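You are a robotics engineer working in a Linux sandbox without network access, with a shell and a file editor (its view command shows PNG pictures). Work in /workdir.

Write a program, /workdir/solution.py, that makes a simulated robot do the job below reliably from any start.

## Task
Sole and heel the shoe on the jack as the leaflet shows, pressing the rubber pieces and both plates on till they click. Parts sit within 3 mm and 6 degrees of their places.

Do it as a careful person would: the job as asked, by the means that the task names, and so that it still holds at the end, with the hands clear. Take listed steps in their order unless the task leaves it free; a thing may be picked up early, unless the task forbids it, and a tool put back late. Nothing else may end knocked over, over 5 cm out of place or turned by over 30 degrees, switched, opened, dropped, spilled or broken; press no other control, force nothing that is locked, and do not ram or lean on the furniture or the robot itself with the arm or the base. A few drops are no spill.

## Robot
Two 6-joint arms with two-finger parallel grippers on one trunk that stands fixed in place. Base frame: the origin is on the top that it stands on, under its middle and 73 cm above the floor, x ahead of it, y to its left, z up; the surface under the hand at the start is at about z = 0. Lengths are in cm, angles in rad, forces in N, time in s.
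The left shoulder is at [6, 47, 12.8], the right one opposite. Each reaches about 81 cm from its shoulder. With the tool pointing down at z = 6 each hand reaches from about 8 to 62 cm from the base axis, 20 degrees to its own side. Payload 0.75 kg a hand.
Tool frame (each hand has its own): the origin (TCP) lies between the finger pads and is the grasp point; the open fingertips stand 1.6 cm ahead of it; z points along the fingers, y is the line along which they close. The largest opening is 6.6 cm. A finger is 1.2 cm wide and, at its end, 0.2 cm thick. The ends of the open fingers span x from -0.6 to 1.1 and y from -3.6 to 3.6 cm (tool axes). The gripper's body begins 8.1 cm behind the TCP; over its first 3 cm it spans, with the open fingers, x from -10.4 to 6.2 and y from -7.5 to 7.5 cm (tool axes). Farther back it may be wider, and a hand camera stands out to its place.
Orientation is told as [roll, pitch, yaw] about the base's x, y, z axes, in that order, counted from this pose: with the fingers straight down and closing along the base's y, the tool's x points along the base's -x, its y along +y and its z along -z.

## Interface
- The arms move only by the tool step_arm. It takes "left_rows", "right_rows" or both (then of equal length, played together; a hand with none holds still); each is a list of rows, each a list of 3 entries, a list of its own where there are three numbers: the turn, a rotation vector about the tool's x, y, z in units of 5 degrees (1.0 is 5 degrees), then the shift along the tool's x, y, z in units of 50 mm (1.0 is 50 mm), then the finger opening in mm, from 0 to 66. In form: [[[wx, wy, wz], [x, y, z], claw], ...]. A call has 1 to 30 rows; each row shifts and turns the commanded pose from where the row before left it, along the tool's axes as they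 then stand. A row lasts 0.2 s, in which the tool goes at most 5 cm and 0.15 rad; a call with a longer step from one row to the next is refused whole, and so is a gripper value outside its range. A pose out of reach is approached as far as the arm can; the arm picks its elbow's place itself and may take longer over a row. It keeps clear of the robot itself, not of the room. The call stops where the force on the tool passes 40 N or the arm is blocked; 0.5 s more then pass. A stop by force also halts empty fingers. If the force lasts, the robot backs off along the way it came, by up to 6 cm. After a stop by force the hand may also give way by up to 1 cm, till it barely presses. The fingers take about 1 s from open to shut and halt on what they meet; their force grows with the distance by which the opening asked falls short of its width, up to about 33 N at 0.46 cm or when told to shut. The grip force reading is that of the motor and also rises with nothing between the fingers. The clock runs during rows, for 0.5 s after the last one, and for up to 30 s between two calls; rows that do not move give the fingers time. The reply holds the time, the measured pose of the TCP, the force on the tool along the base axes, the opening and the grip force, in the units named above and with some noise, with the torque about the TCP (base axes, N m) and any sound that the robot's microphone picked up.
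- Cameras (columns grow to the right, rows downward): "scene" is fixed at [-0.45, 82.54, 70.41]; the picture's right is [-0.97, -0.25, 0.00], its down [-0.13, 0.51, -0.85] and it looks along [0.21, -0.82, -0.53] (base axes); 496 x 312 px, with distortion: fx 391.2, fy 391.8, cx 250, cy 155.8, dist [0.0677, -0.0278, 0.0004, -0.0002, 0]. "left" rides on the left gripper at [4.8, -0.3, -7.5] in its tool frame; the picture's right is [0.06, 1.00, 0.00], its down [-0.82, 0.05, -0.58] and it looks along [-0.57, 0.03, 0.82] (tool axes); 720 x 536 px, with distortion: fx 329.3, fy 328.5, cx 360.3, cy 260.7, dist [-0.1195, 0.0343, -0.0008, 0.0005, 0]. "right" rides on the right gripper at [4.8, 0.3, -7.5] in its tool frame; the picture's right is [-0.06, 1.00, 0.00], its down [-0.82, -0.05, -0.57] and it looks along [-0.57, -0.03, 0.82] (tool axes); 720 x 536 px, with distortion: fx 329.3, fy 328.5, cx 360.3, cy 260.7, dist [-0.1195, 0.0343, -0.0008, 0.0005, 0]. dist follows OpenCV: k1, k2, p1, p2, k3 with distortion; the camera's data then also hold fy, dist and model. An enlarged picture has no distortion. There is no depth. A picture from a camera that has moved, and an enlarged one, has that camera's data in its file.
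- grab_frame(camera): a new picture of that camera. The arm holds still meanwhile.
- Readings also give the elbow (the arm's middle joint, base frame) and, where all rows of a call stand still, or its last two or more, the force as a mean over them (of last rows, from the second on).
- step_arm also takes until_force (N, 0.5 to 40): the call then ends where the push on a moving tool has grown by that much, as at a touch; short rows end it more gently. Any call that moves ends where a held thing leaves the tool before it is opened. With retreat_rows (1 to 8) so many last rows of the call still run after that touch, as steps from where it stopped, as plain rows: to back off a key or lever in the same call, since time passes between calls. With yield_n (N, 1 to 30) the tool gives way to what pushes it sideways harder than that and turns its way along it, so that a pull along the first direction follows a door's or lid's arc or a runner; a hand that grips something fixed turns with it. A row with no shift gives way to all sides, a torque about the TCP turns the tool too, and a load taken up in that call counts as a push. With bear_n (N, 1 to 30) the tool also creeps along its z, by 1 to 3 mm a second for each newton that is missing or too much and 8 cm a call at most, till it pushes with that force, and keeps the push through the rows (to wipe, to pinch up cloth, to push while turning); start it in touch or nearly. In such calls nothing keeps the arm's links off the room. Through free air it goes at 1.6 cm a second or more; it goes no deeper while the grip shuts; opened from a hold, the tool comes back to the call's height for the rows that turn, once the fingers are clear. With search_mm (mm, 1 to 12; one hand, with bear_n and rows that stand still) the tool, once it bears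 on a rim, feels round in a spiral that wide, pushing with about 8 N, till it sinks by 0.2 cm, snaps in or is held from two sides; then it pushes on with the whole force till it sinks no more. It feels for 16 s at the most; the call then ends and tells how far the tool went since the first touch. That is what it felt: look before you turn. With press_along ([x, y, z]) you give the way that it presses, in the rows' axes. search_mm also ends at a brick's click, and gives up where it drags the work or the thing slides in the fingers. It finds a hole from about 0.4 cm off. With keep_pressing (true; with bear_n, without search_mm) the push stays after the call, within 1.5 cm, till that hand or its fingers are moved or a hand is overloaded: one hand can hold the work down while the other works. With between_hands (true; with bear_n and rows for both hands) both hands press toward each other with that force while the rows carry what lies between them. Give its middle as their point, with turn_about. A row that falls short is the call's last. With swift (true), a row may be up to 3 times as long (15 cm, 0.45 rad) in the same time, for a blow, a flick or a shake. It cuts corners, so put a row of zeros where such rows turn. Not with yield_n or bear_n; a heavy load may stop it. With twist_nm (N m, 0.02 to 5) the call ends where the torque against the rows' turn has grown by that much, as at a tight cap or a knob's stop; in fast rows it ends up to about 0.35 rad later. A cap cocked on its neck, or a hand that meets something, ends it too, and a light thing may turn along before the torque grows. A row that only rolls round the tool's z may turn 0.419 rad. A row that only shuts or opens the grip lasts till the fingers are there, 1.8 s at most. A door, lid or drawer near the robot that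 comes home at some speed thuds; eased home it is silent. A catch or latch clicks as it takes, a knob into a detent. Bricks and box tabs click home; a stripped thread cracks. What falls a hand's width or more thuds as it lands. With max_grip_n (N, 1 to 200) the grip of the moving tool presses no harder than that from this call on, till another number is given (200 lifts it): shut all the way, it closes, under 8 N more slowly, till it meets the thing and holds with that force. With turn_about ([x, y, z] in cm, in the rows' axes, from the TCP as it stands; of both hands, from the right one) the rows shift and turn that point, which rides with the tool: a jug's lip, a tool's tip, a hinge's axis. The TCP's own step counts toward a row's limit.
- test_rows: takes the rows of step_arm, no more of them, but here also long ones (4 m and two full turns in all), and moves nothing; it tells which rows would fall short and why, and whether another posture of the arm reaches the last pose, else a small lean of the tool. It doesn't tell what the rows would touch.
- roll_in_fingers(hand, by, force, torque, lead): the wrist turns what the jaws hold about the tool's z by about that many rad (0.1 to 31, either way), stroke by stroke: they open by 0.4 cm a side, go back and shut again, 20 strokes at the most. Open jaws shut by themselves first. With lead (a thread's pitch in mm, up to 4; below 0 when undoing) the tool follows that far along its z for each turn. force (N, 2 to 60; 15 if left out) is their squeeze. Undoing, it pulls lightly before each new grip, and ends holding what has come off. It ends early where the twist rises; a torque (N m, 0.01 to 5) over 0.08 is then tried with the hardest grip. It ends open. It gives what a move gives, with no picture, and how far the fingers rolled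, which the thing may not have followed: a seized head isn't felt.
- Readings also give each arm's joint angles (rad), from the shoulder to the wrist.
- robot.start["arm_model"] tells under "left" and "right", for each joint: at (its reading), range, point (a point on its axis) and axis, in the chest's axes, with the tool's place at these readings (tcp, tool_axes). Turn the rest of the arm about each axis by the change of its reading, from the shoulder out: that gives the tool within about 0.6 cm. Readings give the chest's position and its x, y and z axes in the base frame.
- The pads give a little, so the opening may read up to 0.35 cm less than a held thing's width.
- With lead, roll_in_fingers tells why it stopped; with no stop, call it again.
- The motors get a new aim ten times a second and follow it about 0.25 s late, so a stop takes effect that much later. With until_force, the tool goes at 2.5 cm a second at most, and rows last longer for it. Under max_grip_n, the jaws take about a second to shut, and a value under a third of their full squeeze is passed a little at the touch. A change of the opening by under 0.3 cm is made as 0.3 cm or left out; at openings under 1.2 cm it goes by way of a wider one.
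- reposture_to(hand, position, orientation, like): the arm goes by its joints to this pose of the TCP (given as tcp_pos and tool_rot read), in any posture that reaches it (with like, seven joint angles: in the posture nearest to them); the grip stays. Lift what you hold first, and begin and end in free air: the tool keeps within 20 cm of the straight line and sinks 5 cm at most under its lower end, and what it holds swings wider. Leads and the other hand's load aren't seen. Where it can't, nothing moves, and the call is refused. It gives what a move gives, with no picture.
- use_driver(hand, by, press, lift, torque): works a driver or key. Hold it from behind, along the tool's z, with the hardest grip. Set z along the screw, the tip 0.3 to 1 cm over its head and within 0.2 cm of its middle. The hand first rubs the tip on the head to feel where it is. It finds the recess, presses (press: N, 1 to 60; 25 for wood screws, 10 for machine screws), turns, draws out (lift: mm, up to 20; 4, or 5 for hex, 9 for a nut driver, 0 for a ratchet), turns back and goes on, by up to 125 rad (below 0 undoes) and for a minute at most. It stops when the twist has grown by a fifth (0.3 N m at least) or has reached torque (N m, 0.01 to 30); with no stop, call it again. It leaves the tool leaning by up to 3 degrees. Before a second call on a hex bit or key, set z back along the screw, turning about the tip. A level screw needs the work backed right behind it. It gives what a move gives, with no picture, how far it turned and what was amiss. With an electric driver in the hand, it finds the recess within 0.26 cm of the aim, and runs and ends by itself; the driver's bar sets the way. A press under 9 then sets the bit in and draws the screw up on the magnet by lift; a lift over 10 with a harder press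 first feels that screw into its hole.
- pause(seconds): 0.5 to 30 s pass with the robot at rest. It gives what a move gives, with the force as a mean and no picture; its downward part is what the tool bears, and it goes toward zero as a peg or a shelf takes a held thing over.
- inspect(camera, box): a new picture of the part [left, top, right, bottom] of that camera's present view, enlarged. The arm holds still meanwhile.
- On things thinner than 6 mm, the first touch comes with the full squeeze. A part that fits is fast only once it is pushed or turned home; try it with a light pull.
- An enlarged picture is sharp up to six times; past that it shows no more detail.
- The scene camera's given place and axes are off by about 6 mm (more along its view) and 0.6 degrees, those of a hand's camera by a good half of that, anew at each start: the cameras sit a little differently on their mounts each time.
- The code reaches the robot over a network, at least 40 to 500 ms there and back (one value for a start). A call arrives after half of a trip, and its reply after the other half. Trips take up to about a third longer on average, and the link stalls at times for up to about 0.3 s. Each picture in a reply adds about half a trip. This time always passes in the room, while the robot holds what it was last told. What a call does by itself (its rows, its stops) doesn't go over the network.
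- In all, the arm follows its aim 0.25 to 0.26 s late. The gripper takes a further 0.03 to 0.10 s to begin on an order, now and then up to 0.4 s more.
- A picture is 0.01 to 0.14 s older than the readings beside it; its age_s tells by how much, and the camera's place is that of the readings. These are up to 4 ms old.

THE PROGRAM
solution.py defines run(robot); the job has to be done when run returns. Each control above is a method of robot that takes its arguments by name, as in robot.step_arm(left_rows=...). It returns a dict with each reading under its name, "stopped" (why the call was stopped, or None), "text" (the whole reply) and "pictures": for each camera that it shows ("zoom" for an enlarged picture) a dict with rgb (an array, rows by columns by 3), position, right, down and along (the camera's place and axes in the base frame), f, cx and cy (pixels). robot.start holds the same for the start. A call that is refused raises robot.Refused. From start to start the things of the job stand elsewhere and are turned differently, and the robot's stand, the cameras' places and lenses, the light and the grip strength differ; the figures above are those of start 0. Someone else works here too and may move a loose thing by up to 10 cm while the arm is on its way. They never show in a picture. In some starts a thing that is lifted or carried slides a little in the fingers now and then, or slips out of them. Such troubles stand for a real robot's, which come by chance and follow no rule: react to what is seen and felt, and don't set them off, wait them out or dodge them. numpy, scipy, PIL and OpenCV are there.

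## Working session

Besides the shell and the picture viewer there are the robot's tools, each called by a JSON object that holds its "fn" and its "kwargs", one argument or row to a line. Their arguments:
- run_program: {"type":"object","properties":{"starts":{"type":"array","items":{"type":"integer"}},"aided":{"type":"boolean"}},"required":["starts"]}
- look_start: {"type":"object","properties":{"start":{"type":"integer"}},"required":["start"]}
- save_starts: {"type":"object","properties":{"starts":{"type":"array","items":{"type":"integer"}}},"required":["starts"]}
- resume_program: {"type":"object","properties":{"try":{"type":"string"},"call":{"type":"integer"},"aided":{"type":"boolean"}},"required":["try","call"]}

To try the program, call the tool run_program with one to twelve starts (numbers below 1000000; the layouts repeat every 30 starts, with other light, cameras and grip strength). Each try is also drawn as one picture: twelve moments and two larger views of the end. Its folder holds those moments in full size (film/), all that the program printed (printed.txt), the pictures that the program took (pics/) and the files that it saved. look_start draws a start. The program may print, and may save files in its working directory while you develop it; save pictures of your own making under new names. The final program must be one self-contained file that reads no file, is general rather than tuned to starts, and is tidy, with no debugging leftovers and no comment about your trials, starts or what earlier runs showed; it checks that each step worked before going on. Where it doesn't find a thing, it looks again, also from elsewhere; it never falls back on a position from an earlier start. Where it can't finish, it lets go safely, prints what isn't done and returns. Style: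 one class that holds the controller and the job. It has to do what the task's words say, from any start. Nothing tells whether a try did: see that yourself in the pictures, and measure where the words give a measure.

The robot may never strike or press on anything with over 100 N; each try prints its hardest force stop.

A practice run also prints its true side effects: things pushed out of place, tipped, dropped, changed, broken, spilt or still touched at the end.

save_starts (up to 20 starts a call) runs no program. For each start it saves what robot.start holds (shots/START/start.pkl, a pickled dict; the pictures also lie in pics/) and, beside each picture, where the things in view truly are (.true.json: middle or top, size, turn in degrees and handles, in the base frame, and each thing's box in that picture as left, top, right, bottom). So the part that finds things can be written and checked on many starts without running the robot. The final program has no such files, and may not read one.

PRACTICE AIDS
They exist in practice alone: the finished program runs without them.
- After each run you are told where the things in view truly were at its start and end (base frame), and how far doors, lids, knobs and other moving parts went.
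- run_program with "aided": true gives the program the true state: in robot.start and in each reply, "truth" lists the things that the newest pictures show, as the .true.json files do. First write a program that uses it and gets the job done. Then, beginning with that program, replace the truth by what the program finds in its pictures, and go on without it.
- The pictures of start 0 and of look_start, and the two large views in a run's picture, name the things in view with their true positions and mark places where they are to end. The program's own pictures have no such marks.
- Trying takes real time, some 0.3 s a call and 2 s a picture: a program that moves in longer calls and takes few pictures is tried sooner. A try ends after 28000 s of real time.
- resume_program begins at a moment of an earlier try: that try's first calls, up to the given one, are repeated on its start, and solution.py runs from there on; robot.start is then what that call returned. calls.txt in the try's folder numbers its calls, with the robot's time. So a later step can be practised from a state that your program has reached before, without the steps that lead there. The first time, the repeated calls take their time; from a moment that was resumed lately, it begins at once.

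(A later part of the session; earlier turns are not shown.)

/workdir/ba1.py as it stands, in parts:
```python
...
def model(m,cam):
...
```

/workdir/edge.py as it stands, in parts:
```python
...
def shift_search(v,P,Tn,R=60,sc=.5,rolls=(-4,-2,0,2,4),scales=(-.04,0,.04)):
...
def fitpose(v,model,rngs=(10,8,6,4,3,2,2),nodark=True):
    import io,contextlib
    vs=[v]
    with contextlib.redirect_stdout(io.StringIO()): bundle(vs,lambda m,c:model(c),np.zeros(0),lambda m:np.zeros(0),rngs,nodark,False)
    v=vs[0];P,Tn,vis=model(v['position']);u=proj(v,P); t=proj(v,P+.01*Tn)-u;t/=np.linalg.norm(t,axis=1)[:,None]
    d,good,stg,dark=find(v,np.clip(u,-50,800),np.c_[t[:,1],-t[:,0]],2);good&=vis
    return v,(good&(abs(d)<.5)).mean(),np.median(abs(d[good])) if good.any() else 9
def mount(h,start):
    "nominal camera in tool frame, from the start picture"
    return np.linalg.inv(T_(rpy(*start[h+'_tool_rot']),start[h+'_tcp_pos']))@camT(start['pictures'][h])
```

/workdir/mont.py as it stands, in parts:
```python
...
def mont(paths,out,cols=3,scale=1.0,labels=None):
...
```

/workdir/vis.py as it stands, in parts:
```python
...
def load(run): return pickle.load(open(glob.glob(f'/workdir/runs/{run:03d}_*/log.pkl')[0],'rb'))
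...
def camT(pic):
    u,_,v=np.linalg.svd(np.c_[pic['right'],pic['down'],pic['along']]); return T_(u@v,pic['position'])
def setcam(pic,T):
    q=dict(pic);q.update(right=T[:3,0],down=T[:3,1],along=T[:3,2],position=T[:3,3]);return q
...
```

View /workdir/start0/pics/000_scene.png

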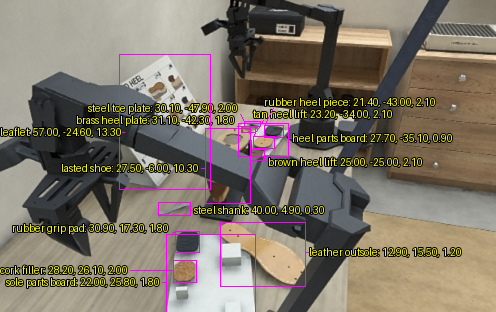

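```bash
cd /workdir && cat ba1.py parts1.py fing.py err3.py lay.py mont.py; ls runs runs/010_start1 v | head -120
```

```text
from edge import *
T=T_(rz(-np.pi/2),[27.5,-6,0])
C=pickle.load(open('cams8.pkl','rb'))
views=[setcam(v,np.linalg.inv(T)@camT(v)) for v in C.values()]
px=[(15,320),(22,370),(50,430),(100,470),(160,488),(240,493),(360,487),(480,468),(580,452),(680,462),(780,490),(900,525),(980,552),(1080,567),(1180,568),(1280,560),(1350,543),(1420,510),(1480,460),(1515,405),(1527,350),(1515,290),(1470,200),(1390,125),(1300,70),(1200,42),(1060,27),(960,33),(840,57),(720,87),(580,113),(440,124),(300,121),(200,121),(140,135),(70,180),(25,250)]
V0=resample(np.array([(x/60-13,5-y/60) for x,y in px]),120);N0=normals(V0)
KX=np.arange(-7,3.01,.5)
z0=np.interp(KX,[-5.5,-4,0,1.5],[13.35,13.6,15,15.2])
m0=np.r_[2.8,8.8,2.47,1.17,0, -6.5,2.45,.78,.36,.45, -10.2,0,-7.57,0,.2,16.3, 10.7,1.2,10.7,-1.4,.2,16.0, z0,np.zeros(120)]
def model(m,cam):
    a,b,w,c,oy,s0,s1,sw,y0,y1,ax,ay,bx,by,r,ph,t1x,t1y,t2x,t2y,r2,th=m[:22]
    zf=lambda x:np.interp(x,KX,m[22:22+len(KX)])
    out=[]
    out.append(drape(*poly(V0+N0*m[-120:,None],2),zf))
    out.append(drape(*poly(np.array([(a,w-c),(a+c,w),(b-c,w),(b,w-c),(b,c-w),(b-c,-w),(a+c,-w),(a,c-w)])+[0,oy],[6,12,6,10,6,12,6,10]),zf))
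    out.append(drape(*poly([(s0,y0+sw),(s1,y1+sw),(s1,y1-sw),(s0,y0-sw)],[36,6,36,6]),zf))
    out=[(P,Tn,np.ones(len(P),bool)) for P,Tn in out]
    out+=[pin([ax,ay],r,zf(-10)+.2,ph-.4,cam,10),pin([bx,by],r,zf(-10)+.2,ph-.4,cam,10),pin([t1x,t1y],r2,zf(10)+.15,zf(10)+.5,cam,4),pin([t2x,t2y],r2,zf(10)+.15,zf(10)+.5,cam,4)]
    return [np.concatenate(k) for k in zip(*out)]
def prior(m):
    V=V0+N0*m[-120:,None]; z=m[22:22+len(KX)]
    return np.r_[(V[:,0].min()+12.5)*300,(V[:,0].max()-12.5)*300,(V[:,1].min()+V[:,1].max())*300,(m[11]-m[13])*1000,(z[0]-13.35)*300,(z[1]-z[0])*100,(z[-1]-z[-2])*100,np.diff(z,2)*10,np.diff(m[-120:],2)*3]
if __name__=='__main__':
    m=bundle(views,model,m0,prior,(10,10,8,6,5,4,3,3,2,2))
    print(m[:22],m[22:22+len(KX)]); V=V0+N0*m[-120:,None]; print(V.min(0),V.max(0))
    pickle.dump((m,views),open('ba1.pkl','wb'))
    mont([draw(v,model(m,v['position'])[0]) for v in views],'v/a.png',3,.9)
    for (k,v0),v in zip(C.items(),views):
        A=camT(pics(8)[k]);B=T@camT(v); print(k,np.degrees(Rot.from_matrix(A[:3,:3].T@B[:3,:3]).as_rotvec()),B[:3,3]-A[:3,3])
from parts0 import *
import ba1,sys
ms,_=pickle.load(open('ba1.pkl','rb'));SV=ba1.V0+ba1.N0*ms[-120:,None]
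def ccw(V): return V if np.sum(V[:,0]*np.roll(V[:,1],-1)-V[:,1]*np.roll(V[:,0],-1))>0 else V[::-1]
def px(pts,ox,oy): V=np.array([((x-ox)/60-4.5,4.5-(y-oy)/60) for x,y in pts]); return V
def chain(V,step):
    out=[]
    for a,b in zip(V,np.roll(V,-1,0)):
        n=max(1,int(round(np.linalg.norm(b-a)/step)));out+=[a+(b-a)*k/n for k in range(n)]
    return np.array(out)
lift=[(476,130),(380,126),(300,122),(250,122),(203,126),(152,142),(107,170),(72,208),(50,255),(42,310),(50,365),(72,410),(107,446),(152,474),(203,491),(270,495),(350,492),(420,484),(476,474)]
INIT={'lift':(px(lift,0,0),px([(194,308),(354,308)],0,0),.5),
'rubber':(px(lift,0,0),px([(194,308),(354,308),(137,229),(137,387)],0,0),.6),
'brass':(px([(1420,145),(1385,153),(1345,172),(1310,198),(1283,228),(1262,258),(1262,360),(1283,392),(1310,422),(1345,448),(1385,467),(1420,474)],1080,0),np.zeros((0,2)),.4),
'toe':(px([(186,646),(225,672),(265,705),(300,742),(332,785),(351,826),(351,903),(330,937),(298,974),(262,1003),(222,1032),(185,1052)],0,540),px([(246,781),(245,927)],0,540),.4),
'cork':(px([(717,669),(919,667),(991,738),(991,880),(920,951),(719,952),(648,881),(648,740)],540,540),np.zeros((0,2)),.4),
'pad':(px([(1240,647),(1440,645),(1475,650),(1510,668),(1538,700),(1550,745),(1551,865),(1540,905),(1515,942),(1478,960),(1440,965),(1240,966),(1200,957),(1172,932),(1157,890),(1156,720),(1168,685),(1198,657)],1080,540),np.zeros((0,2)),.4)}
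def make(n):
    V,H,th=INIT[n];c=(V.min(0)+V.max(0))/2;V=ccw(V-c);H=H-c
    V=chain(V,10 if n=='cork' else .45);nh=len(H);nv=len(V)
    def model(m,cam):
        W=m[2+2*nh:].reshape(-1,2);P,Tn=poly(W,16 if n=='cork' else 4);z=np.zeros(len(P))
        face=((cam[:2]-P)*np.c_[Tn[:,1],-Tn[:,0]]).sum(1)/np.linalg.norm(cam-np.c_[P,z],axis=1)
        out=[(np.c_[P,z],np.c_[Tn,z],(face<0)|(face>.25)),(np.c_[P,z-m[0]],np.c_[Tn,z],face>.25)]
        for k in range(nh): out.append((*circ(m[2+2*k:4+2*k],m[1],0,16),np.ones(16,bool)))
        return [np.concatenate(k) for k in zip(*out)]
    m0=np.r_[th,.25,H.ravel(),V.ravel()]
    tv=np.c_[-normals(V)[:,1],normals(V)[:,0]]
    def prior(m):
        W=m[2+2*nh:].reshape(-1,2);h=m[2:2+2*nh].reshape(-1,2)
        r=list((W.min(0)+W.max(0))*300)+list(((W-V)*tv).sum(1)*(5 if n!='cork' else 0))+list((W-V).ravel()*1)
        if n in('lift','rubber'): r+=[(h[1,0]-h[0,0]-2.627)*1000,(h[1,1]-h[0,1])*1000]
        elif n=='toe': r+=[(h[0,1]-h[1,1]-2.381)*1000,(h[1,0]-h[0,0])*1000]
        else: r+=[(np.ptp(W[:,1])-{'brass':5.47,'cork':4.78,'pad':5.36}[n])*1000,np.sum(V[:,0]*W[:,1]-V[:,1]*W[:,0])*30]
        return np.array(r)
    return model,m0,prior,nh
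if __name__=='__main__':
  res={};ims=[]
  for n in INIT:
    model,m0,prior,nh=make(n);vs=[]
    for v in views(n):
        v['R0']=camT(v)[:3,:3];v['sR']=.15;P,Tn,vis=model(m0,v['position']);s,w=shift_search(v,P[vis][::2],Tn[vis][::2],45,.35,(-2,0,2),(-.03,0,.03))
        w,fr,md=fitpose(w,lambda c:model(m0,c),(12,8,6,4),False)
        w['sR']=.6
        if s>.3 and md<.8 and fr>.15: vs.append(w)
    import io,contextlib
    with contextlib.redirect_stdout(io.StringIO()) as f: m=bundle(vs,model,m0,prior,(8,6,4,4,3,3),False)
    print(n,f.getvalue().split('\n')[-2]); W=m[2+2*nh:].reshape(-1,2);print(m[:2+2*nh],W.min(0),W.max(0))
    res[n]=(m[0],m[1],m[2:2+2*nh].reshape(-1,2),W)
    for v in vs[:4]:
        P,Tn,vis=model(m,v['position']);ims.append(draw(v,P[vis]))
  pickle.dump(res,open('parts1.pkl','wb'));mont(ims,'v/a.png',6,.45)
from edge import *
def nominal(h):
    s=SG[h];R=np.array([[-.06*s,-.8165,-.5743],[.998,-.0495*s,-.0345*s],[0,-.5752,.818]]);u,_,v=np.linalg.svd(R);return T_(u@v,[4.8,.3*s,-7.47])
def fmodel(m,op):
    xa,xb,za,zb,t,xc,yc,xd,yd,y0=m
    segs=[((xa,y0,za),(xb,y0,zb),8),((xb,y0,zb),(xc,yc,-3),30),((xa,t,za),(xd,yd,-1),30),((xa,y0,za),(xa,t,za),2)]
    P=[];Tn=[]
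    for s in(-1,1):
        for a,b,n in segs:
            p,t_=poly([a,b],n,False);P.append((p+[0,op/2,0])*[1,s,1]);Tn.append(t_*[1,s,1])
    return np.vstack(P),np.vstack(Tn)
if __name__=='__main__':
    obs=[(t[1],o['pictures'][t[1]],op) for (t,o),op in zip([a for a in load(9) if a[0][0]=='finger'],[6.6,6.6,4.5,4.5,2.5,2.5])]
    # init from picked points
    v=setcam(obs[0][1] if obs[0][0]=='right' else obs[1][1],nominal('right'))
    z=np.r_[.6,-.6,1.6,1.6,.2,-2,.15,1.6,1.6,0,np.zeros(12)]
    pk={6.6:[(319,54),(328,94),(213,450),(60,158),(616,39),(609,78),(750,445),(890,108)],2.5:[(408,49),(413,86),(333,473),(160,145),(522,42),(521,79),(612,468),(740,114)]}
    def r0(z):
        xa,xb,za,zb,t,xc,yc,xd,yd,y0=z[:10];w=setcam(v,pert(nominal('right'),z[16:22]));r=[]
        for op,pts in pk.items():
            U=np.array(pts)/1.3+[0,150]
            for k,s in enumerate((-1,1)):
                u=proj(w,(np.array([(xa,y0,za),(xb,y0,zb),(xc,yc,-3),(xa,t,za),(xd,yd,-1)])+[0,op/2,0])*[1,s,1]);q=U[4*k:4*k+4]
                cr=lambda a,b,c:((b-a)[0]*(c-a)[1]-(b-a)[1]*(c-a)[0])/np.linalg.norm(b-a)
                r+=[*(u[0]-q[0]),*(u[1]-q[1]),cr(u[1],u[2],q[2]),cr(u[3],u[4],q[3])]
        return np.r_[r,(za+zb-3.2)*100,(xa+xb)*100,z[16:19]*200,z[19:22],(t-.2)*100,z[10:16]]
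    z=least_squares(r0,z).x;print(z);z[10:16]=0
    H={'left':10,'right':16}
    for rng in (14,10,8,6,4,3,2,2):
        M=[]
        for h,p,op in obs:
            w=setcam(p,pert(nominal(h),z[H[h]:H[h]+6]));P,Tn=fmodel(z[:10],op);u=proj(w,P);t=proj(w,P+.01*Tn)-u;t/=np.linalg.norm(t,axis=1)[:,None];n=np.c_[t[:,1],-t[:,0]]
            d,g,s,dk=find(p,u,n,rng,8);M.append((u+d[:,None]*n,n,g))
        def r1(z):
            r=[]
            for (h,p,op),(q,n,g) in zip(obs,M):
                w=setcam(p,pert(nominal(h),z[H[h]:H[h]+6]));r+=list(((proj(w,fmodel(z[:10],op)[0])-q)*n).sum(1)[g])
            return np.r_[r,(z[2]+z[3]-3.2)*30,(z[0]+z[1])*30,z[10:13]*30,z[16:19]*30]
        s=least_squares(r1,z,loss='soft_l1',f_scale=.5);z=s.x
    print(z[:10],'\n',z[10:].reshape(2,6),np.median(abs(s.fun)))
    m=z[:10];A=[]
    for s in range(30):
        d=pickle.load(open(f'shots/{s}/start.pkl','rb'))
        for h in SG:
            w=setcam(d['pictures'][h],nominal(h));P,Tn=fmodel(m,6.6)
            w['R0']=nominal(h)[:3,:3];w['sR']=.3
            w,fr,md=fitpose(w,lambda c:(P,Tn,np.ones(len(P),bool)),(20,14,10,8,6,4,3,2),False)
            C=camT(w);A.append(np.r_[np.degrees(Rot.from_matrix(C[:3,:3]@nominal(h)[:3,:3].T).as_rotvec()),C[:3,3]-nominal(h)[:3,3],fr,md,w['f'],w['cx'],w['cy']])
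    A=np.array(A);print(A[:8]);g=A[:,6]>.6;print(g.sum(),A[g].mean(0),A[g].std(0))
from ba1 import *
data=pickle.load(open('shoeviews.pkl','rb'));S=pickle.load(open('shots/0/start.pkl','rb'))
for s in range(3):
    d=pickle.load(open(f'shots/{s}/start.pkl','rb'))
    for h in SG: print(mount(h,d)[:3].ravel(),d['pictures'][h]['f'])
for h in ('right','left'):
    Mt=mount(h,S);D=[]
    for hh,p,v in data:
        if hh==h:
            A=camT(p)@np.linalg.inv(Mt);D.append((ik(h,A[:3,3],A[:3,:3]),T@camT(v)))
    def res(z):
        r=[]
        for q,B in D:
            p,R=fk(h,q+z[:6]);C=T_(R,p)@Mt@T_(Rot.from_rotvec(z[6:9]).as_matrix(),z[9:12])
            r+=list(np.degrees(Rot.from_matrix(B[:3,:3]@C[:3,:3].T).as_rotvec())/.3)+list((B[:3,3]-C[:3,3]-[0,0,z[12]])/.1)
        return np.r_[r,z[:6]/.04,z[6:9]/.007,z[9:12]/.3,z[12]/.3]
    s=least_squares(res,np.zeros(13));print(h,np.degrees(s.x[:9]),s.x[9:]);print(s.fun[:-13].reshape(-1,6)*[.3,.3,.3,.1,.1,.1])
import json,pickle,numpy as np
for s in range(30):
    T={}
    th=json.load(open(f'shots/{s}/pics/000_right.true.json'))['things']
    d=pickle.load(open(f'shots/{s}/start.pkl','rb'))
    print('== ',s,'L',d['left_tcp_pos'],'R',d['right_tcp_pos'],'scene',d['pictures']['scene']['position'], d['chest position'], d['left_elbow'])
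    names=set()
    allt=[]
    for c in ['right','left','scene']:
        for t in json.load(open(f'shots/{s}/pics/000_{c}.true.json'))['things']:
            k=(t['name'],tuple(t['centre']))
            if k not in names:
                names.add(k); allt.append(t)
    for t in allt:
        if t['name'] in('steel shank','leather outsole','lasted shoe','heel parts board','sole parts board','leaflet'):
            print('   ',t['name'],t['centre'],t['size'],t['yaw'],t['tilt'])
    print('   n',len(allt))
import sys,cv2,numpy as np
def mont(paths,out,cols=3,scale=1.0,labels=None):
    ims=[cv2.imread(p) if isinstance(p,str) else p for p in paths]
    ims=[cv2.resize(i,None,fx=scale,fy=scale,interpolation=cv2.INTER_AREA if scale<1 else cv2.INTER_CUBIC) for i in ims]
    h=max(i.shape[0] for i in ims); w=max(i.shape[1] for i in ims)
    rows=(len(ims)+cols-1)//cols
    M=np.zeros((rows*h,cols*w,3),np.uint8)
    for k,i in enumerate(ims):
        r,c=divmod(k,cols); M[r*h:r*h+i.shape[0],c*w:c*w+i.shape[1]]=i
        if labels: cv2.putText(M,str(labels[k]),(c*w+3,r*h+16),0,0.55,(0,0,255),2)
    cv2.imwrite(out,M)
runs:
002_start1
004_start0
005_start0
006_start0
007_start0
008_start0
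009_start0
010_start1
010_start2
010_start3

runs/010_start1:
calls.txt
film
film.png
log.pkl
pics
printed.txt
solution.py

v:
a.png
b.png
c.png
sc0.png
sc1.png
```

```bash
cd /workdir && cat > an10.py <<'E'
from ba1 import *
m,_=pickle.load(open('ba1.pkl','rb'))
for s,c in ((1,(27.5,4)),(2,(27.5,-6)),(3,(27.5,4))):
    log=pickle.load(open(f'runs/010_start{s}/log.pkl','rb'));Ts=T_(rz(-np.pi/2),[*c,0]);S=log[0][1]
    Mt=mount('right',S);prev=None;out=[]
    for tag,o in log:
        if tag[0]!='shoe':continue
        p=o['pictures']['zoom'];v=setcam(p,np.linalg.inv(Ts)@camT(p))
        if prev is None:
            P,Tn,vis=model(m,v['position']);sc,v=shift_search(v,P[vis],Tn[vis],100,.5,(-6,-3,0,3,6),(-.06,-.03,0,.03,.06))
        else: v=setcam(v,np.linalg.inv(Ts)@camT(p)@prev)
        v,fr,md=fitpose(v,lambda c:model(m,c),(12,10,8,6,4,3,2,2))
        prev=np.linalg.inv(camT(p))@Ts@camT(v)
        A=camT(p)@np.linalg.inv(Mt);B=Ts@camT(v)@np.linalg.inv(Mt)
        qa=ik('right',A[:3,3],A[:3,:3]);qb=ik('right',B[:3,3],B[:3,:3])
        out.append((tag[2],(qa-tag[3])*1000,(qb-qa)*1000,B[:3,3]-A[:3,3],fr,md,A[:3,3]-fk('right',tag[3])[0]))
    print('start',s)
    for r in out: print(r[0],'q-cmd',r[1].round(1),'true-read',(r[2]-out[0][2]).round(1),'tcp',(r[3]-out[0][3]).round(3),round(r[4],2),round(r[5],2),r[6].round(2))
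    print(np.degrees(out[0][2]/1000),out[0][3])
E
python an10.py
cat > lay2.py <<'E'
import json,pickle,numpy as np
for s in range(30):
    names={}
    for c in ['right','left','scene']:
        for t in json.load(open(f'shots/{s}/pics/000_{c}.true.json'))['things']:
            names[(t['name'],tuple(t['centre']))]=t
    L=list(names.values())
    B={t['name']:t for t in L}
    print('==',s,'shoe',B.get('lasted shoe',{}).get('centre'),[(B[k]['centre'],B[k]['yaw']) for k in('heel parts board','sole parts board') if k in B])
    out=[]
    for t in sorted(L,key=lambda t:t['name']):
        n=t['name']
        if n in('lasted shoe','heel parts board','sole parts board','leaflet'):continue
        b=B.get('sole parts board' if n in('cork filler','rubber grip pad','leather outsole','steel shank') else 'heel parts board')
        if b is None: out.append(f"{n}:{t['centre']}");continue
        a=np.radians(b['yaw']);d=np.array(t['centre'][:2])-b['centre'][:2];l=(d[0]*np.cos(a)+d[1]*np.sin(a),-d[0]*np.sin(a)+d[1]*np.cos(a))
        out.append(f"{n.split()[0][:3]}{n.split()[1][:3]}({l[0]:.1f},{l[1]:.1f},{t['centre'][2]};{(t['yaw']-b['yaw']+180)%360-180:.0f},{t['tilt']:.0f})")
    print('   ',' '.join(out))
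E
python lay2.py
```

```text
start 1
[ 1 -1  1  1  1  1] q-cmd [-4.6 43.5  9.7  2.4 -5.  -4.2] true-read [0. 0. 0. 0. 0. 0.] tcp [0. 0. 0.] 0.56 0.38 [ 0.35  0.65 -2.54]
[ 1 -1  1  1  1  1] q-cmd [ -2.1  31.8  24.5  -0.9 -11.    0.5] true-read [   1.3   50.3 -100.8    0.    69.5   -3.6] tcp [-0.065  0.249  0.296] 0.7 0.29 [ 0.27  0.54 -2.33]
[ 1 -1  1  1  1  1] q-cmd [ -2.9  46.5 -15.2  -3.2  11.9  -8. ] true-read [  -4.7  111.  -227.    11.3  154.9  -15.2] tcp [0.005 0.459 0.706] 0.99 0.1 [ 0.3  0.5 -2. ]
[ 1 -1  1  1  1  1] q-cmd [ -1.7  55.9 -23.1  -0.9   9.8  -4.7] true-read [  -5.1  109.5 -223.5   11.8  152.5  -15.5] tcp [0.015 0.467 0.697] 0.97 0.09 [ 0.25  0.75 -2.27]
[ 1  1 -1  1 -1  1] q-cmd [ 0.1 11.9  1.8 -3.8  2.1 -1.9] true-read [  -4.4  118.6 -242.    10.   162.   -17.8] tcp [0.015 0.482 0.739] 0.97 0.1 [ 0.09  0.12 -0.66]
[-1  1  1  1 -1 -1] q-cmd [ 4.2  7.  -4.3 -2.3  5.9  1.2] true-read [  -3.9  115.9 -235.6    9.6  158.7  -16.8] tcp [0.    0.463 0.709] 0.97 0.1 [-0.18  0.08 -0.24]
[ 1 -1 -1  1  1  1] q-cmd [-0.7 44.9 23.   0.6 -5.7 -3.8] true-read [  -4.6  119.2 -243.1    9.8  162.3  -18.5] tcp [0.007 0.498 0.704] 0.97 0.1 [ 0.18  0.66 -3.  ]
[ 1 -1  1  1 -1 -1] q-cmd [  0.4  63.3 -11.9  -6.   16.3   1.5] true-read [  -4.6  118.  -240.6    9.3  161.   -17.9] tcp [0.003 0.472 0.731] 0.98 0.09 [ 0.2   0.72 -2.98]
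[ 1 -1  1  1 -1  1] q-cmd [ -0.6  63.1 -40.6  -4.3  26.  -11.6] true-read [  -4.6   99.7 -204.4   13.2  144.2  -11.9] tcp [0.011 0.443 0.672] 0.98 0.1 [ 0.2   0.62 -2.17]
[ 1 -1 -1 -1 -1  1] q-cmd [  0.4  57.2 -11.2  -0.9   7.4  -3.4] true-read [  -5.2  109.2 -224.1   11.1  153.1  -16.3] tcp [0.009 0.457 0.708] 0.96 0.09 [ 0.15  0.74 -2.7 ]
[  1.869 -10.244  19.051   0.367 -14.439  -0.186] [-1.494  0.354 -0.037]
start 2
[ 1 -1  1  1  1  1] q-cmd [-0.9 41.6 -6.2 -4.   1.6 -6.6] true-read [0. 0. 0. 0. 0. 0.] tcp [0. 0. 0.] 0.99 0.09 [ 0.3   0.66 -1.56]
[ 1 -1  1  1  1  1] q-cmd [ 0.8 41.3 -5.8 -2.7  1.3 -1.6] true-read [-0.5  0.4  0.1  0.2 -0.5 -0.4] tcp [ 0.021  0.005 -0.022] 0.99 0.09 [ 0.2   0.69 -1.56]
[ 1 -1  1  1  1  1] q-cmd [ -3.   42.7 -10.7   0.3   6.9  -8.3] true-read [-0.4  0.4 -0.1  0.3 -0.3 -0.4] tcp [ 0.017  0.007 -0.019] 0.99 0.09 [ 0.29  0.62 -1.5 ]
[ 1 -1  1  1  1  1] q-cmd [-1.3 42.8 -9.9 -0.5  3.2 -7. ] true-read [-0.5 -0.4  0.9 -0.1 -0.6 -0.4] tcp [ 0.022 -0.016 -0.012] 0.99 0.09 [ 0.26  0.71 -1.51]
[ 1  1 -1  1 -1  1] q-cmd [ 0.6  6.9  7.3 -4.  10.6 -0.8] true-read [-0.8  0.5  0.2  0.1 -0.7 -0.5] tcp [ 0.058 -0.003 -0.026] 0.99 0.1 [ 0.   -0.19 -0.54]
[-1  1  1  1 -1 -1] q-cmd [ 3.6  1.4  0.8 -0.8  5.8  2.5] true-read [-0.4  1.7 -2.1  0.2  0.6 -0.3] tcp [ 0.042  0.021 -0.005] 0.99 0.1 [-0.16 -0.04 -0.1 ]
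[ 1 -1 -1  1  1  1] q-cmd [-1.4 39.  10.9  2.4  0.9 -6.8] true-read [ 0.1  0.3 -0.2 -0.3 -0.1 -0.4] tcp [ 0.012  0.008 -0.01 ] 0.99 0.09 [ 0.13  0.44 -2.03]
[ 1 -1  1  1 -1 -1] q-cmd [-2.4 39.8 -1.9  1.7  5.8  3.4] true-read [-0.3  0.2  0.4 -0.5 -0.8 -0.4] tcp [ 0.021 -0.006 -0.012] 0.99 0.09 [ 0.21  0.52 -1.66]
[ 1 -1  1  1 -1  1] q-cmd [-1.4 41.6 -3.4 -2.1  6.5 -0.3] true-read [-0.2 -0.1  0.7 -0.2 -0.6 -0.1] tcp [ 0.036 -0.    -0.024] 0.99 0.09 [ 0.26  0.53 -1.67]
[ 1 -1 -1 -1 -1  1] q-cmd [-1.5 42.6  4.4  4.8 11.6 -1.1] true-read [-0.7  0.2  0.7  0.2 -1.6 -0.1] tcp [ 0.043  0.013 -0.054] 1.0 0.09 [ 0.07  0.34 -2.03]
[ 1.618 -0.03   0.173 -2.035 -1.013  2.22 ] [-0.418  0.556  0.199]
start 3
[ 1 -1  1  1  1  1] q-cmd [-4.2 37.2 12.6  3.  -3.3 -3.4] true-read [0. 0. 0. 0. 0. 0.] tcp [0. 0. 0.] 0.55 0.33 [ 0.29  0.53 -2.31]
[ 1 -1  1  1  1  1] q-cmd [ -3.3  31.1  29.3   4.6 -20.    2.7] true-read [ -0.9  15.1 -33.9   1.   23.8  -3.1] tcp [-0.017 -0.013  0.157] 0.59 0.35 [ 0.28  0.69 -2.44]
[ 1 -1  1  1  1  1] q-cmd [ -2.   33.6  20.6   4.3 -14.1   0.2] true-read [  -6.9  103.3 -218.    10.4  140.6  -17.7] tcp [0.061 0.259 0.699] 0.97 0.08 [ 0.2   0.68 -2.33]
[ 1 -1  1  1  1  1] q-cmd [-2.4 43.5 10.8 -1.2 -9.6 -5. ] true-read [  -6.7  104.  -219.7   12.5  143.5  -17.7] tcp [0.008 0.243 0.683] 0.97 0.07 [ 0.33  0.75 -2.55]
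[ 1  1 -1  1 -1  1] q-cmd [ -0.   25.  -22.8  -5.4  19.2  -1.9] true-read [  -7.6  100.1 -211.6   12.7  139.8  -17.1] tcp [0.07  0.213 0.694] 0.95 0.07 [ 0.08  0.11 -0.68]
[-1  1  1  1 -1 -1] q-cmd [ 1.9  4.4  2.1  1.3 -0.9  7. ] true-read [  -6.9  106.1 -224.2   11.5  146.4  -18.2] tcp [0.034 0.239 0.742] 0.96 0.08 [-0.1   0.12 -0.29]
[ 1 -1 -1  1  1  1] q-cmd [-2.9 52.1  6.1  1.1 -0.8 -1.5] true-read [  -8.8   98.  -207.8   13.2  137.5  -16.1] tcp [0.104 0.173 0.658] 0.95 0.07 [ 0.29  0.74 -2.9 ]
[ 1 -1  1  1 -1 -1] q-cmd [-1.4 41.7  7.1 -2.  -3.1  6.4] true-read [  -6.6  115.7 -237.6    9.3  153.5  -20.1] tcp [0.029 0.291 0.604] 0.97 0.07 [ 0.25  0.66 -2.36]
[ 1 -1  1  1 -1  1] q-cmd [-5.1 39.2 20.1  3.  -6.9 -0.1] true-read [  -7.5  103.3 -218.5   13.2  143.7  -17.6] tcp [0.065 0.23  0.677] 0.97 0.08 [ 0.36  0.56 -2.62]
[ 1 -1 -1 -1 -1  1] q-cmd [-2.7 47.8 -2.8  3.3  3.8 -4.4] true-read [  -7.2  104.7 -221.3   12.6  145.8  -18.5] tcp [0.032 0.213 0.687] 0.94 0.07 [ 0.22  0.6  -2.45]
[  0.94   -5.964  13.031   1.441 -10.909   2.059] [-0.894  0.988 -0.939]
== 0 shoe [27.5, -6.0, 10.3] [([27.7, -35.1, 0.9], -101.0), ([22.0, 25.8, 1.8], -73.0)]
    brahee(6.4,4.7,1.8;0,0) brohee(-9.4,-4.6,2.1;0,0) brohee(-0.2,4.7,2.1;0,0) corfil(1.5,6.0,2.0;0,0) leaout(7.2,-11.7,1.2;-132,8) rubgri(10.7,6.0,1.8;0,0) rubhee(9.0,-4.7,2.1;0,0) stesha(25.2,11.1,0.3;-64,14) stetoe(12.1,4.8,2.0;0,0) tanhee(-9.4,4.8,2.1;0,0) tanhee(-0.2,-4.6,2.1;0,0)
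== 1 shoe [27.5, 4.0, 10.3] [([25.7, -27.4, 0.9], -107.0), ([31.0, 34.0, 1.8], -90.0)]
    brahee(6.4,4.7,1.8;0,0) brohee(-9.4,-4.6,2.1;0,0) brohee(-0.2,4.7,2.1;0,0) corfil(1.5,6.0,2.0;0,0) leaout(6.2,-13.9,0.8;14,4) rubgri(10.7,6.0,1.8;0,0) rubhee(9.1,-4.7,2.1;0,0) stesha(-7.2,9.0,0.9;-91,2) stetoe(12.1,4.8,2.0;0,0) tanhee(-9.4,4.7,2.1;0,0) tanhee(-0.1,-4.6,2.1;0,0)
== 2 shoe [27.5, -6.0, 10.3] [([29.0, -39.3, 0.9], -84.0), ([42.0, 25.5, 1.8], -102.0)]
    brahee(6.3,4.8,1.8;0,0) brohee(-9.4,-4.6,2.1;0,0) brohee(-0.2,4.7,2.1;0,0) corfil(1.5,6.0,2.0;0,0) leaout(-4.2,-13.1,1.2;91,0) rubgri(10.7,6.1,1.8;0,0) rubhee(9.0,-4.7,2.1;0,0) stesha(16.6,7.1,0.3;-115,14) stetoe(12.1,4.9,2.0;0,0) tanhee(-9.5,4.7,2.1;0,0) tanhee(-0.2,-4.7,2.1;0,0)
== 3 shoe [27.5, 4.0, 10.3] [([23.4, -26.7, 0.9], -91.0), ([31.0, 34.0, 1.8], -90.0)]
    brahee(6.4,4.6,1.8;0,0) brohee(-9.4,-4.6,2.1;0,0) brohee(-0.2,4.7,2.1;0,0) corfil(-2.8,5.5,2.8;-180,141) leaout(6.6,-13.8,2.2;125,7) rubgri(10.7,6.0,1.8;0,0) rubhee(9.0,-4.7,2.1;0,0) stesha(-1.5,10.3,0.7;-108,8) stetoe(12.1,4.7,2.0;0,0) tanhee(-9.4,4.8,2.1;0,0) tanhee(-0.2,-4.7,2.1;0,0)
== 4 shoe [22.5, 9.0, 10.3] [([20.3, -24.8, 0.9], -113.0), ([32.3, 44.8, 1.8], -69.0)]
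    brahee(6.4,4.7,1.8;0,0) brohee(-9.4,-4.7,2.1;0,0) brohee(-0.2,4.7,2.1;0,0) corfil(1.4,6.0,2.0;0,0) leaout(9.4,-11.5,1.2;-110,8) rubgri(10.7,6.1,1.8;0,0) rubhee(9.0,-4.8,2.1;0,0) stesha(-6.9,0.2,1.1;14,14) stetoe(12.1,4.8,2.0;0,0) tanhee(-9.4,4.7,2.1;0,0) tanhee(-0.2,-4.6,2.1;0,0)
== 5 shoe [27.5, 4.0, 10.3] [([27.7, -30.5, 0.9], -101.0), ([35.7, 35.4, 1.8], -91.0)]
    brahee(6.4,4.6,1.8;0,0) brohee(-9.4,-4.7,2.1;0,0) brohee(-0.1,4.7,2.1;0,0) corfil(1.5,5.9,2.0;0,0) leaout(-8.1,-9.0,1.2;52,8) rubgri(10.7,5.9,1.8;0,0) rubhee(9.1,-4.8,2.1;0,0) stesha(16.3,-7.0,0.7;-53,90) stetoe(12.2,4.7,2.0;0,0) tanhee(-9.3,4.7,2.1;0,0) tanhee(-0.2,-4.7,2.1;0,0)
== 6 shoe [27.5, 4.0, 10.3] [([24.8, -25.8, 0.9], -88.0), ([34.3, 34.9, 1.8], -69.0)]
    brahee(6.4,4.8,1.8;0,0) brohee(-9.5,-4.7,2.1;0,0) brohee(-0.2,4.7,2.1;0,0) corfil(5.0,5.7,1.5;1,11) leaout(-2.9,-11.8,0.8;179,3) rubgri(10.6,6.0,1.8;0,0) rubhee(8.9,-4.6,2.1;0,0) stesha(-2.3,10.1,0.7;-67,9) stetoe(12.1,4.9,2.0;0,0) tanhee(-9.4,4.7,2.1;0,0) tanhee(-0.3,-4.7,2.1;0,0)
== 7 shoe [27.5, 4.0, 10.3] [([25.1, -26.4, 0.9], -101.0), ([36.3, 38.6, 1.8], -81.0)]
    brahee(6.4,4.7,1.8;0,0) brohee(-9.4,-4.6,2.1;0,0) brohee(-0.1,4.8,2.1;0,0) corfil(1.5,5.9,2.0;0,0) leaout(-8.5,-8.4,1.2;164,12) rubgri(10.8,5.9,1.8;0,0) rubhee(9.0,-4.8,2.1;0,0) stesha(21.9,0.9,0.3;102,14) stetoe(12.2,4.7,2.0;0,0) tanhee(-9.3,4.8,2.1;0,0) tanhee(-0.2,-4.6,2.1;0,0)
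== 8 shoe [27.5, -6.0, 10.3] [([29.6, -40.8, 0.9], -103.0), ([19.8, 25.8, 1.8], -98.0)]
    brahee(6.4,4.7,1.8;0,0) brohee(-9.5,-4.7,2.1;0,0) brohee(-0.2,4.7,2.1;0,0) corfil(1.5,6.0,2.0;0,0) leaout(-15.6,8.6,0.9;35,10) rubgri(10.7,5.9,1.8;0,0) rubhee(8.9,-4.7,2.1;0,0) stesha(16.6,24.4,0.3;-48,14) stetoe(12.1,4.8,2.0;0,0) tanhee(-9.4,4.8,2.1;0,0) tanhee(-0.3,-4.7,2.1;0,0)
== 9 shoe [27.5, 4.0, 10.3] [([23.3, -26.1, 0.9], -85.0), ([31.0, 34.0, 1.8], -90.0)]
    brahee(6.3,4.8,1.8;0,0) brohee(-9.4,-4.7,2.1;0,0) brohee(-0.2,4.7,2.1;0,0) corfil(1.5,6.0,2.0;0,0) leaout(12.0,-9.7,0.9;87,3) rubgri(10.7,6.0,1.8;0,0) rubhee(9.0,-4.7,2.1;0,0) stesha(10.0,12.6,0.3;152,166) stetoe(12.2,4.8,2.0;0,0) tanhee(-9.4,4.7,2.1;0,0) tanhee(-0.2,-4.7,2.1;0,0)
== 10 shoe [22.5, 9.0, 10.3] [([24.3, -20.0, 0.9], -78.0), ([25.4, 39.6, 1.8], -92.0)]
    brahee(6.4,4.7,1.8;0,0) brohee(-9.5,-4.6,2.1;0,0) brohee(-0.2,4.7,2.1;0,0) corfil(1.5,6.0,2.0;0,0) leaout(17.6,12.9,1.4;-157,2) rubgri(10.7,6.0,1.8;0,0) rubhee(8.9,-4.7,2.1;0,0) stesha(-2.0,15.7,0.3;-53,14) stetoe(12.2,4.8,2.0;0,0) tanhee(-9.4,4.8,2.1;0,0) tanhee(-0.3,-4.6,2.1;0,0)
== 11 shoe [27.5, -6.0, 10.3] [([26.6, -40.6, 0.9], -71.0), ([31.2, 25.1, 1.8], -108.0)]
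    brahee(6.4,4.7,1.8;0,0) brohee(-9.4,-4.6,2.1;0,0) brohee(-0.2,4.7,2.1;0,0) corfil(1.5,6.1,2.0;0,0) leaout(-1.2,-10.4,1.2;-89,8) rubgri(10.6,6.1,1.8;0,0) rubhee(8.9,-4.8,2.1;0,0) stesha(1.7,11.1,0.6;-35,7) stetoe(12.1,4.7,2.0;0,0) tanhee(-9.3,4.8,2.1;0,0) tanhee(-0.2,-4.7,2.1;0,0)
== 12 shoe [27.5, 4.0, 10.3] [([26.1, -28.1, 0.9], -98.0), ([29.6, 35.0, 1.8], -87.0)]
    brahee(6.4,4.6,1.8;0,0) brohee(-9.3,-4.6,2.1;0,0) brohee(-0.1,4.6,2.1;0,0) corfil(1.4,6.0,2.0;0,0) leaout(-15.3,5.3,1.1;85,12) rubgri(10.6,6.2,1.8;0,0) rubhee(9.1,-4.8,2.1;0,0) stesha(16.0,-11.2,0.3;85,14) stetoe(12.2,4.6,2.0;0,0) tanhee(-9.4,4.7,2.1;0,0) tanhee(-0.1,-4.8,2.1;0,0)
== 13 shoe [22.5, 9.0, 10.3] [([17.3, -24.2, 0.9], -75.0), ([27.2, 42.2, 1.8], -101.0)]
    brahee(6.3,4.7,1.8;0,0) brohee(-9.4,-4.8,2.1;0,0) brohee(-0.2,4.6,2.1;0,0) corfil(1.5,6.0,2.0;0,0) leaout(-3.8,13.2,0.6;3,6) rubgri(10.6,6.0,1.8;0,0) rubhee(9.0,-4.7,2.1;0,0) stesha(21.1,11.3,0.3;-73,14) stetoe(12.1,4.8,2.0;0,0) tanhee(-9.4,4.6,2.1;0,0) tanhee(-0.1,-4.7,2.1;0,0)
== 14 shoe [27.5, -6.0, 10.3] [([24.6, -40.2, 0.9], -84.0), ([26.3, 24.5, 1.8], -79.0)]
    brahee(6.3,4.8,1.8;0,0) brohee(-9.3,-4.7,2.1;0,0) brohee(-0.2,4.6,2.1;0,0) corfil(1.5,5.9,2.0;0,0) leaout(-2.1,-11.6,2.3;37,6) rubgri(10.7,5.9,1.8;0,0) rubhee(9.1,-4.7,2.1;0,0) stesha(-0.5,20.7,0.3;-19,14) stetoe(12.1,4.9,2.0;0,0) tanhee(-9.4,4.6,2.1;0,0) tanhee(-0.2,-4.7,2.1;0,0)
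== 15 shoe [22.5, 9.0, 10.3] [([25.5, -23.9, 0.9], -86.0), ([26.0, 39.0, 1.8], -90.0)]
    brahee(6.3,4.8,1.8;0,0) brohee(-9.4,-4.8,2.1;0,0) brohee(-0.2,4.7,2.1;0,0) corfil(1.5,6.0,2.0;0,0) leaout(11.1,-3.6,2.3;121,13) rubgri(10.7,6.0,1.8;0,0) rubhee(9.1,-4.6,2.1;0,0) stesha(-11.4,10.0,0.7;-69,8) stetoe(12.1,4.9,2.0;0,0) tanhee(-9.4,4.7,2.1;0,0) tanhee(-0.1,-4.7,2.1;0,0)
== 16 shoe [22.5, 9.0, 10.3] [([17.9, -23.7, 0.9], -96.0), ([26.0, 39.0, 1.8], -90.0)]
    brahee(6.3,4.8,1.8;0,0) brohee(-9.4,-4.7,2.1;0,0) brohee(-0.2,4.7,2.1;0,0) corfil(1.5,6.0,2.0;0,0) leaout(13.0,10.3,1.5;-112,2) rubhee(9.0,-4.6,2.1;0,0) stesha(-16.7,11.6,0.3;68,14) stetoe(12.2,4.9,2.0;0,0) tanhee(-9.4,4.7,2.1;0,0) tanhee(-0.1,-4.6,2.1;0,0)
== 17 shoe [22.5, -6.0, 10.3] [([27.6, -35.3, 0.9], -88.0), ([33.9, 26.1, 1.8], -81.0)]
    brahee(6.5,4.7,1.8;0,0) brohee(-9.4,-4.6,2.1;0,0) brohee(-0.1,4.7,2.1;0,0) corfil(1.6,6.0,2.0;0,0) leaout(-12.1,13.0,0.6;178,6) rubgri(10.8,6.0,1.8;0,0) rubhee(9.0,-4.7,2.1;0,0) stesha(10.4,-22.0,0.3;6,14) stetoe(12.2,4.8,2.0;0,0) tanhee(-9.3,4.8,2.1;0,0) tanhee(-0.2,-4.7,2.1;0,0)
== 18 shoe [27.5, -1.0, 10.3] [([29.0, -35.6, 0.9], -101.0), ([31.0, 29.0, 1.8], -90.0)]
    brahee(6.3,4.7,1.8;0,0) brohee(-9.5,-4.8,2.1;0,0) brohee(-0.2,4.6,2.1;0,0) corfil(1.5,6.0,2.0;-1,0) leaout(12.2,12.1,1.5;-139,2) rubgri(10.7,6.0,1.8;0,0) rubhee(9.0,-4.7,2.1;0,0) stesha(-17.1,8.0,0.3;101,166) stetoe(12.1,4.8,2.0;0,0) tanhee(-9.5,4.7,2.1;0,0) tanhee(-0.2,-4.7,2.1;0,0)
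== 19 shoe [27.5, -6.0, 10.3] [([26.3, -36.0, 0.9], -91.0), ([34.3, 22.7, 1.8], -94.0)]
    brahee(6.4,4.7,1.8;0,0) brohee(-9.3,-4.8,2.1;0,0) brohee(-0.2,4.7,2.1;0,0) corfil(1.5,6.0,2.0;0,0) leaout(0.8,-7.5,2.5;-29,23) rubgri(10.7,6.0,1.8;0,0) rubhee(9.1,-4.6,2.1;0,0) stesha(-18.3,-2.0,0.3;-79,14) stetoe(12.1,4.8,2.0;0,0) tanhee(-9.4,4.6,2.1;0,0) tanhee(-0.1,-4.7,2.1;0,0)
== 20 shoe [27.5, 4.0, 10.3] [([27.8, -30.0, 0.9], -67.0), ([31.0, 34.0, 1.8], -90.0)]
    brahee(6.4,4.7,1.8;0,0) brohee(-9.3,-4.6,2.1;0,0) brohee(-0.1,4.7,2.1;0,0) corfil(1.5,6.0,2.0;0,0) leaout(12.0,14.2,1.4;-60,17) rubgri(10.8,6.0,2.2;0,17) rubhee(9.1,-4.7,2.1;0,0) stesha(-1.6,-5.0,1.1;-14,14) stetoe(12.2,4.7,2.0;0,0) tanhee(-9.3,4.7,2.1;0,0) tanhee(-0.2,-4.7,2.1;0,0)
== 21 shoe [27.5, -6.0, 10.3] [([30.7, -38.8, 0.9], -84.0), ([25.2, 23.5, 1.8], -95.0)]
    brahee(6.3,4.8,1.8;0,0) brohee(-9.4,-4.7,2.1;0,0) brohee(-0.2,4.7,2.1;0,0) corfil(1.5,6.1,2.0;0,0) leaout(-10.7,-2.1,1.8;-91,10) rubgri(10.7,6.0,1.8;0,0) rubhee(9.0,-4.7,2.1;0,0) stesha(4.9,19.3,0.3;-26,14) stetoe(12.1,4.9,2.0;0,0) tanhee(-9.5,4.7,2.1;0,0) tanhee(-0.2,-4.7,2.1;0,0)
== 22 shoe [27.5, -6.0, 10.3] [([29.6, -37.7, 0.9], -93.0), ([25.5, 27.7, 1.8], -66.0)]
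    brahee(6.4,4.7,1.8;0,0) brohee(-9.4,-4.7,2.1;0,0) brohee(-0.1,4.7,2.1;0,0) corfil(1.5,6.0,2.0;0,0) leaout(5.2,-14.5,1.0;-29,10) rubgri(10.7,5.9,1.8;0,0) rubhee(9.1,-4.6,2.1;0,0) stesha(11.8,17.3,0.3;-91,14) stetoe(12.2,4.8,2.0;0,0) tanhee(-9.4,4.6,2.1;0,0) tanhee(-0.2,-4.7,2.1;0,0)
== 23 shoe [27.5, -6.0, 10.3] [([24.5, -38.6, 0.9], -77.0), ([23.8, 23.7, 1.8], -94.0)]
    brahee(6.4,4.7,1.8;0,0) brohee(-9.4,-4.7,2.1;0,0) brohee(-0.2,4.7,2.1;0,0) corfil(1.6,6.0,2.0;0,0) leaout(3.0,-12.6,2.3;66,6) rubgri(10.7,6.1,1.8;0,0) rubhee(9.1,-4.7,2.1;0,0) stesha(-3.6,22.2,0.3;-76,14) stetoe(12.2,4.8,2.0;0,0) tanhee(-9.4,4.7,2.1;0,0) tanhee(-0.2,-4.7,2.1;0,0)
== 24 shoe [27.5, 4.0, 10.3] [([32.5, -24.9, 0.9], -88.0), ([26.2, 37.5, 1.8], -90.0)]
    brahee(6.4,4.7,1.8;0,0) brohee(-9.4,-4.8,2.1;0,0) brohee(-0.1,4.7,2.1;0,0) corfil(1.4,6.0,2.0;0,0) leaout(-10.6,-2.8,2.3;34,6) rubgri(10.7,6.1,2.2;0,17) rubhee(9.0,-4.7,2.1;0,0) stesha(14.4,6.0,1.6;155,13) stetoe(12.2,4.8,2.0;0,0) tanhee(-9.3,4.6,2.1;0,0) tanhee(-0.2,-4.7,2.1;0,0)
== 25 shoe [22.5, 9.0, 10.3] [([15.4, -20.6, 0.9], -103.0), ([28.4, 38.2, 1.8], -93.0)]
    brahee(6.4,4.8,1.8;0,0) brohee(-9.4,-4.6,2.1;0,0) brohee(-0.2,4.8,2.1;0,0) corfil(1.4,6.0,2.0;0,0) leaout(15.4,14.2,0.6;140,6) rubgri(10.6,6.1,1.8;0,0) rubhee(9.0,-4.7,2.1;0,0) stesha(-19.4,1.4,0.3;-117,14) stetoe(12.1,4.8,2.0;0,0) tanhee(-9.4,4.8,2.1;0,0) tanhee(-0.3,-4.7,2.1;0,0)
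== 26 shoe [22.5, -1.0, 10.3] [([23.9, -30.3, 0.9], -78.0), ([26.6, 33.0, 1.8], -79.0)]
    brahee(6.4,4.7,1.8;0,0) brohee(-9.5,-4.6,2.1;0,0) brohee(-0.1,4.7,2.1;0,0) corfil(1.3,5.9,2.0;-1,0) leaout(0.6,-9.9,1.4;165,9) rubgri(10.7,5.9,1.8;0,0) rubhee(9.0,-4.8,2.1;0,0) stesha(4.5,9.5,0.8;-75,6) stetoe(12.1,4.7,2.0;0,0) tanhee(-9.3,4.7,2.1;0,0) tanhee(-0.2,-4.7,2.1;0,0)
== 27 shoe [27.5, 4.0, 10.3] [([21.7, -25.9, 0.9], -97.0), ([32.3, 34.5, 1.8], -105.0)]
    brahee(6.4,4.7,1.8;0,0) brohee(-9.4,-4.7,2.1;0,0) brohee(-0.3,4.7,2.1;0,0) corfil(1.5,6.0,2.0;0,0) leaout(4.6,-8.0,2.8;92,8) rubgri(10.7,6.0,1.8;0,0) rubhee(8.9,-4.7,2.1;0,0) stesha(-16.6,2.6,0.6;-8,7) stetoe(12.1,4.8,2.0;0,0) tanhee(-9.4,4.7,2.1;0,0) tanhee(-0.2,-4.7,2.1;0,0)
== 28 shoe [27.5, 4.0, 10.3] [([21.8, -26.1, 0.9], -79.0), ([37.9, 35.6, 1.8], -99.0)]
    brahee(6.4,4.7,1.8;0,0) brohee(-9.3,-4.8,2.1;0,0) brohee(-0.2,4.6,2.1;0,0) corfil(1.4,5.9,2.0;-7,0) leaout(-13.8,4.0,1.3;90,15) rubgri(10.7,5.9,1.8;0,0) rubhee(9.1,-4.7,2.1;0,0) stesha(3.8,13.0,0.3;-135,14) stetoe(12.2,4.9,2.0;0,0) tanhee(-9.4,4.6,2.1;0,0) tanhee(-0.1,-4.8,2.1;0,0)
== 29 shoe [27.5, 4.0, 10.3] [([26.9, -26.2, 0.9], -105.0), ([28.4, 35.8, 1.8], -95.0)]
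    brahee(6.4,4.6,1.8;0,0) brohee(-9.4,-4.7,2.1;0,0) brohee(-0.2,4.7,2.1;0,0) corfil(1.5,6.1,2.0;0,0) leaout(-6.2,-1.2,2.6;1,10) rubgri(10.7,6.1,1.8;0,0) rubhee(8.9,-4.7,2.1;0,0) stesha(-9.2,10.7,0.3;172,14) stetoe(12.1,4.7,2.0;0,0) tanhee(-9.4,4.7,2.1;0,0) tanhee(-0.3,-4.7,2.1;0,0)
```

```bash
cd /workdir && cat > t.py <<'E'
from edge import *
log=pickle.load(open('runs/010_start2/log.pkl','rb'))
ims=[o['pictures']['right']['rgb'][...,::-1] for t,o in log if t=='f']
mont([np.clip(255*(i/255.)**.6,0,255).astype(np.uint8) for i in ims],'v/a.png',2,1.3)
E
python t.py
```

```text
(no output)
```

View /workdir/v/a.png

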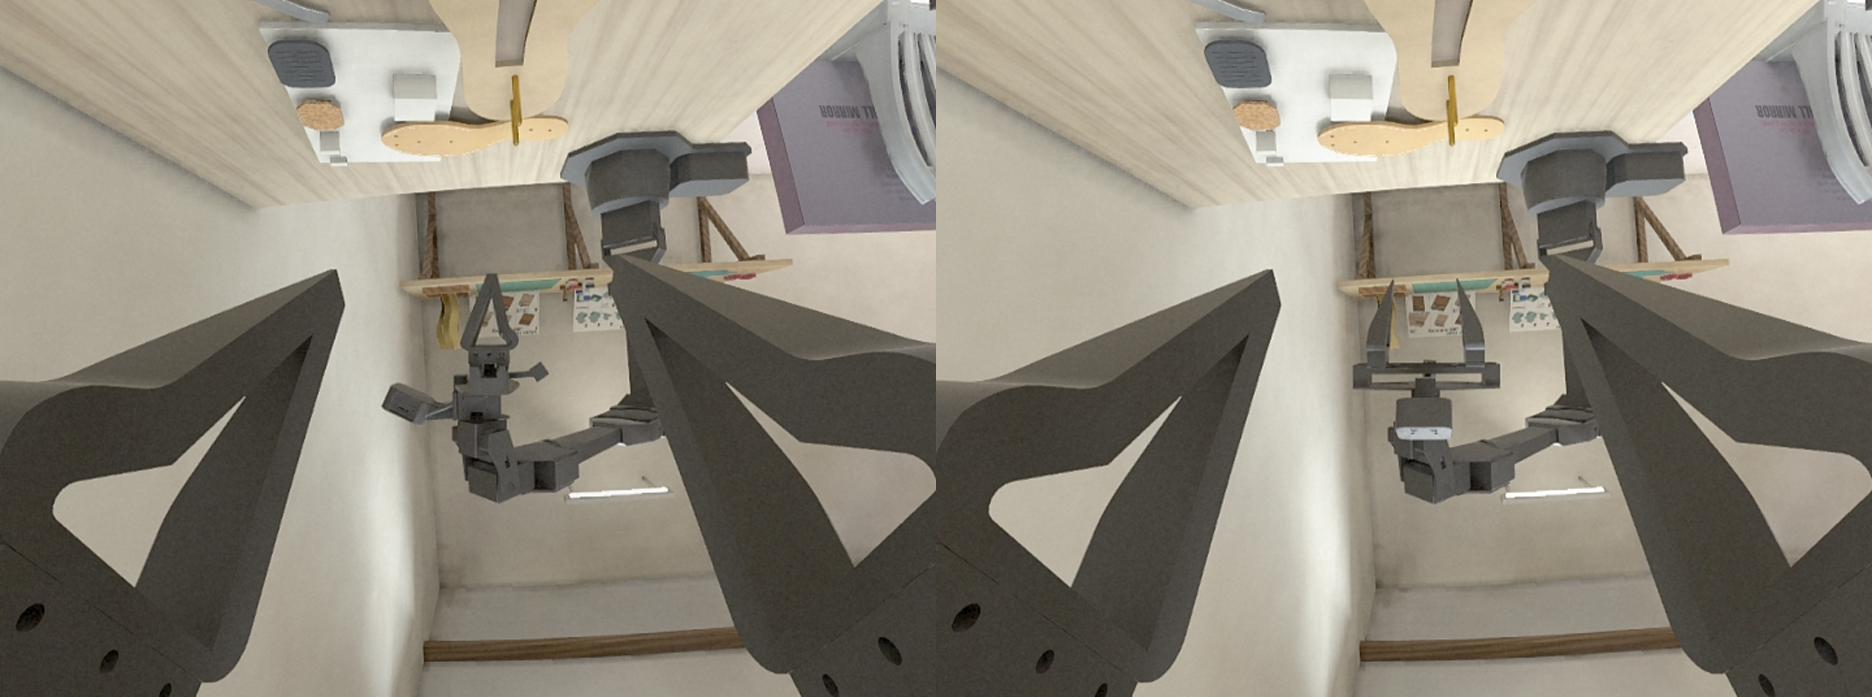

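{"fn": "save_starts", "kwargs": {
  "starts": [33,36,46,50]
}}

```text
shots/33: start.pkl, pics/000_scene.true.json, pics/000_right.true.json, pics/000_left.true.json
shots/36: start.pkl, pics/000_scene.true.json, pics/000_right.true.json, pics/000_left.true.json
shots/46: start.pkl, pics/000_scene.true.json, pics/000_right.true.json, pics/000_left.true.json
shots/50: start.pkl, pics/000_scene.true.json, pics/000_right.true.json, pics/000_left.true.json
```

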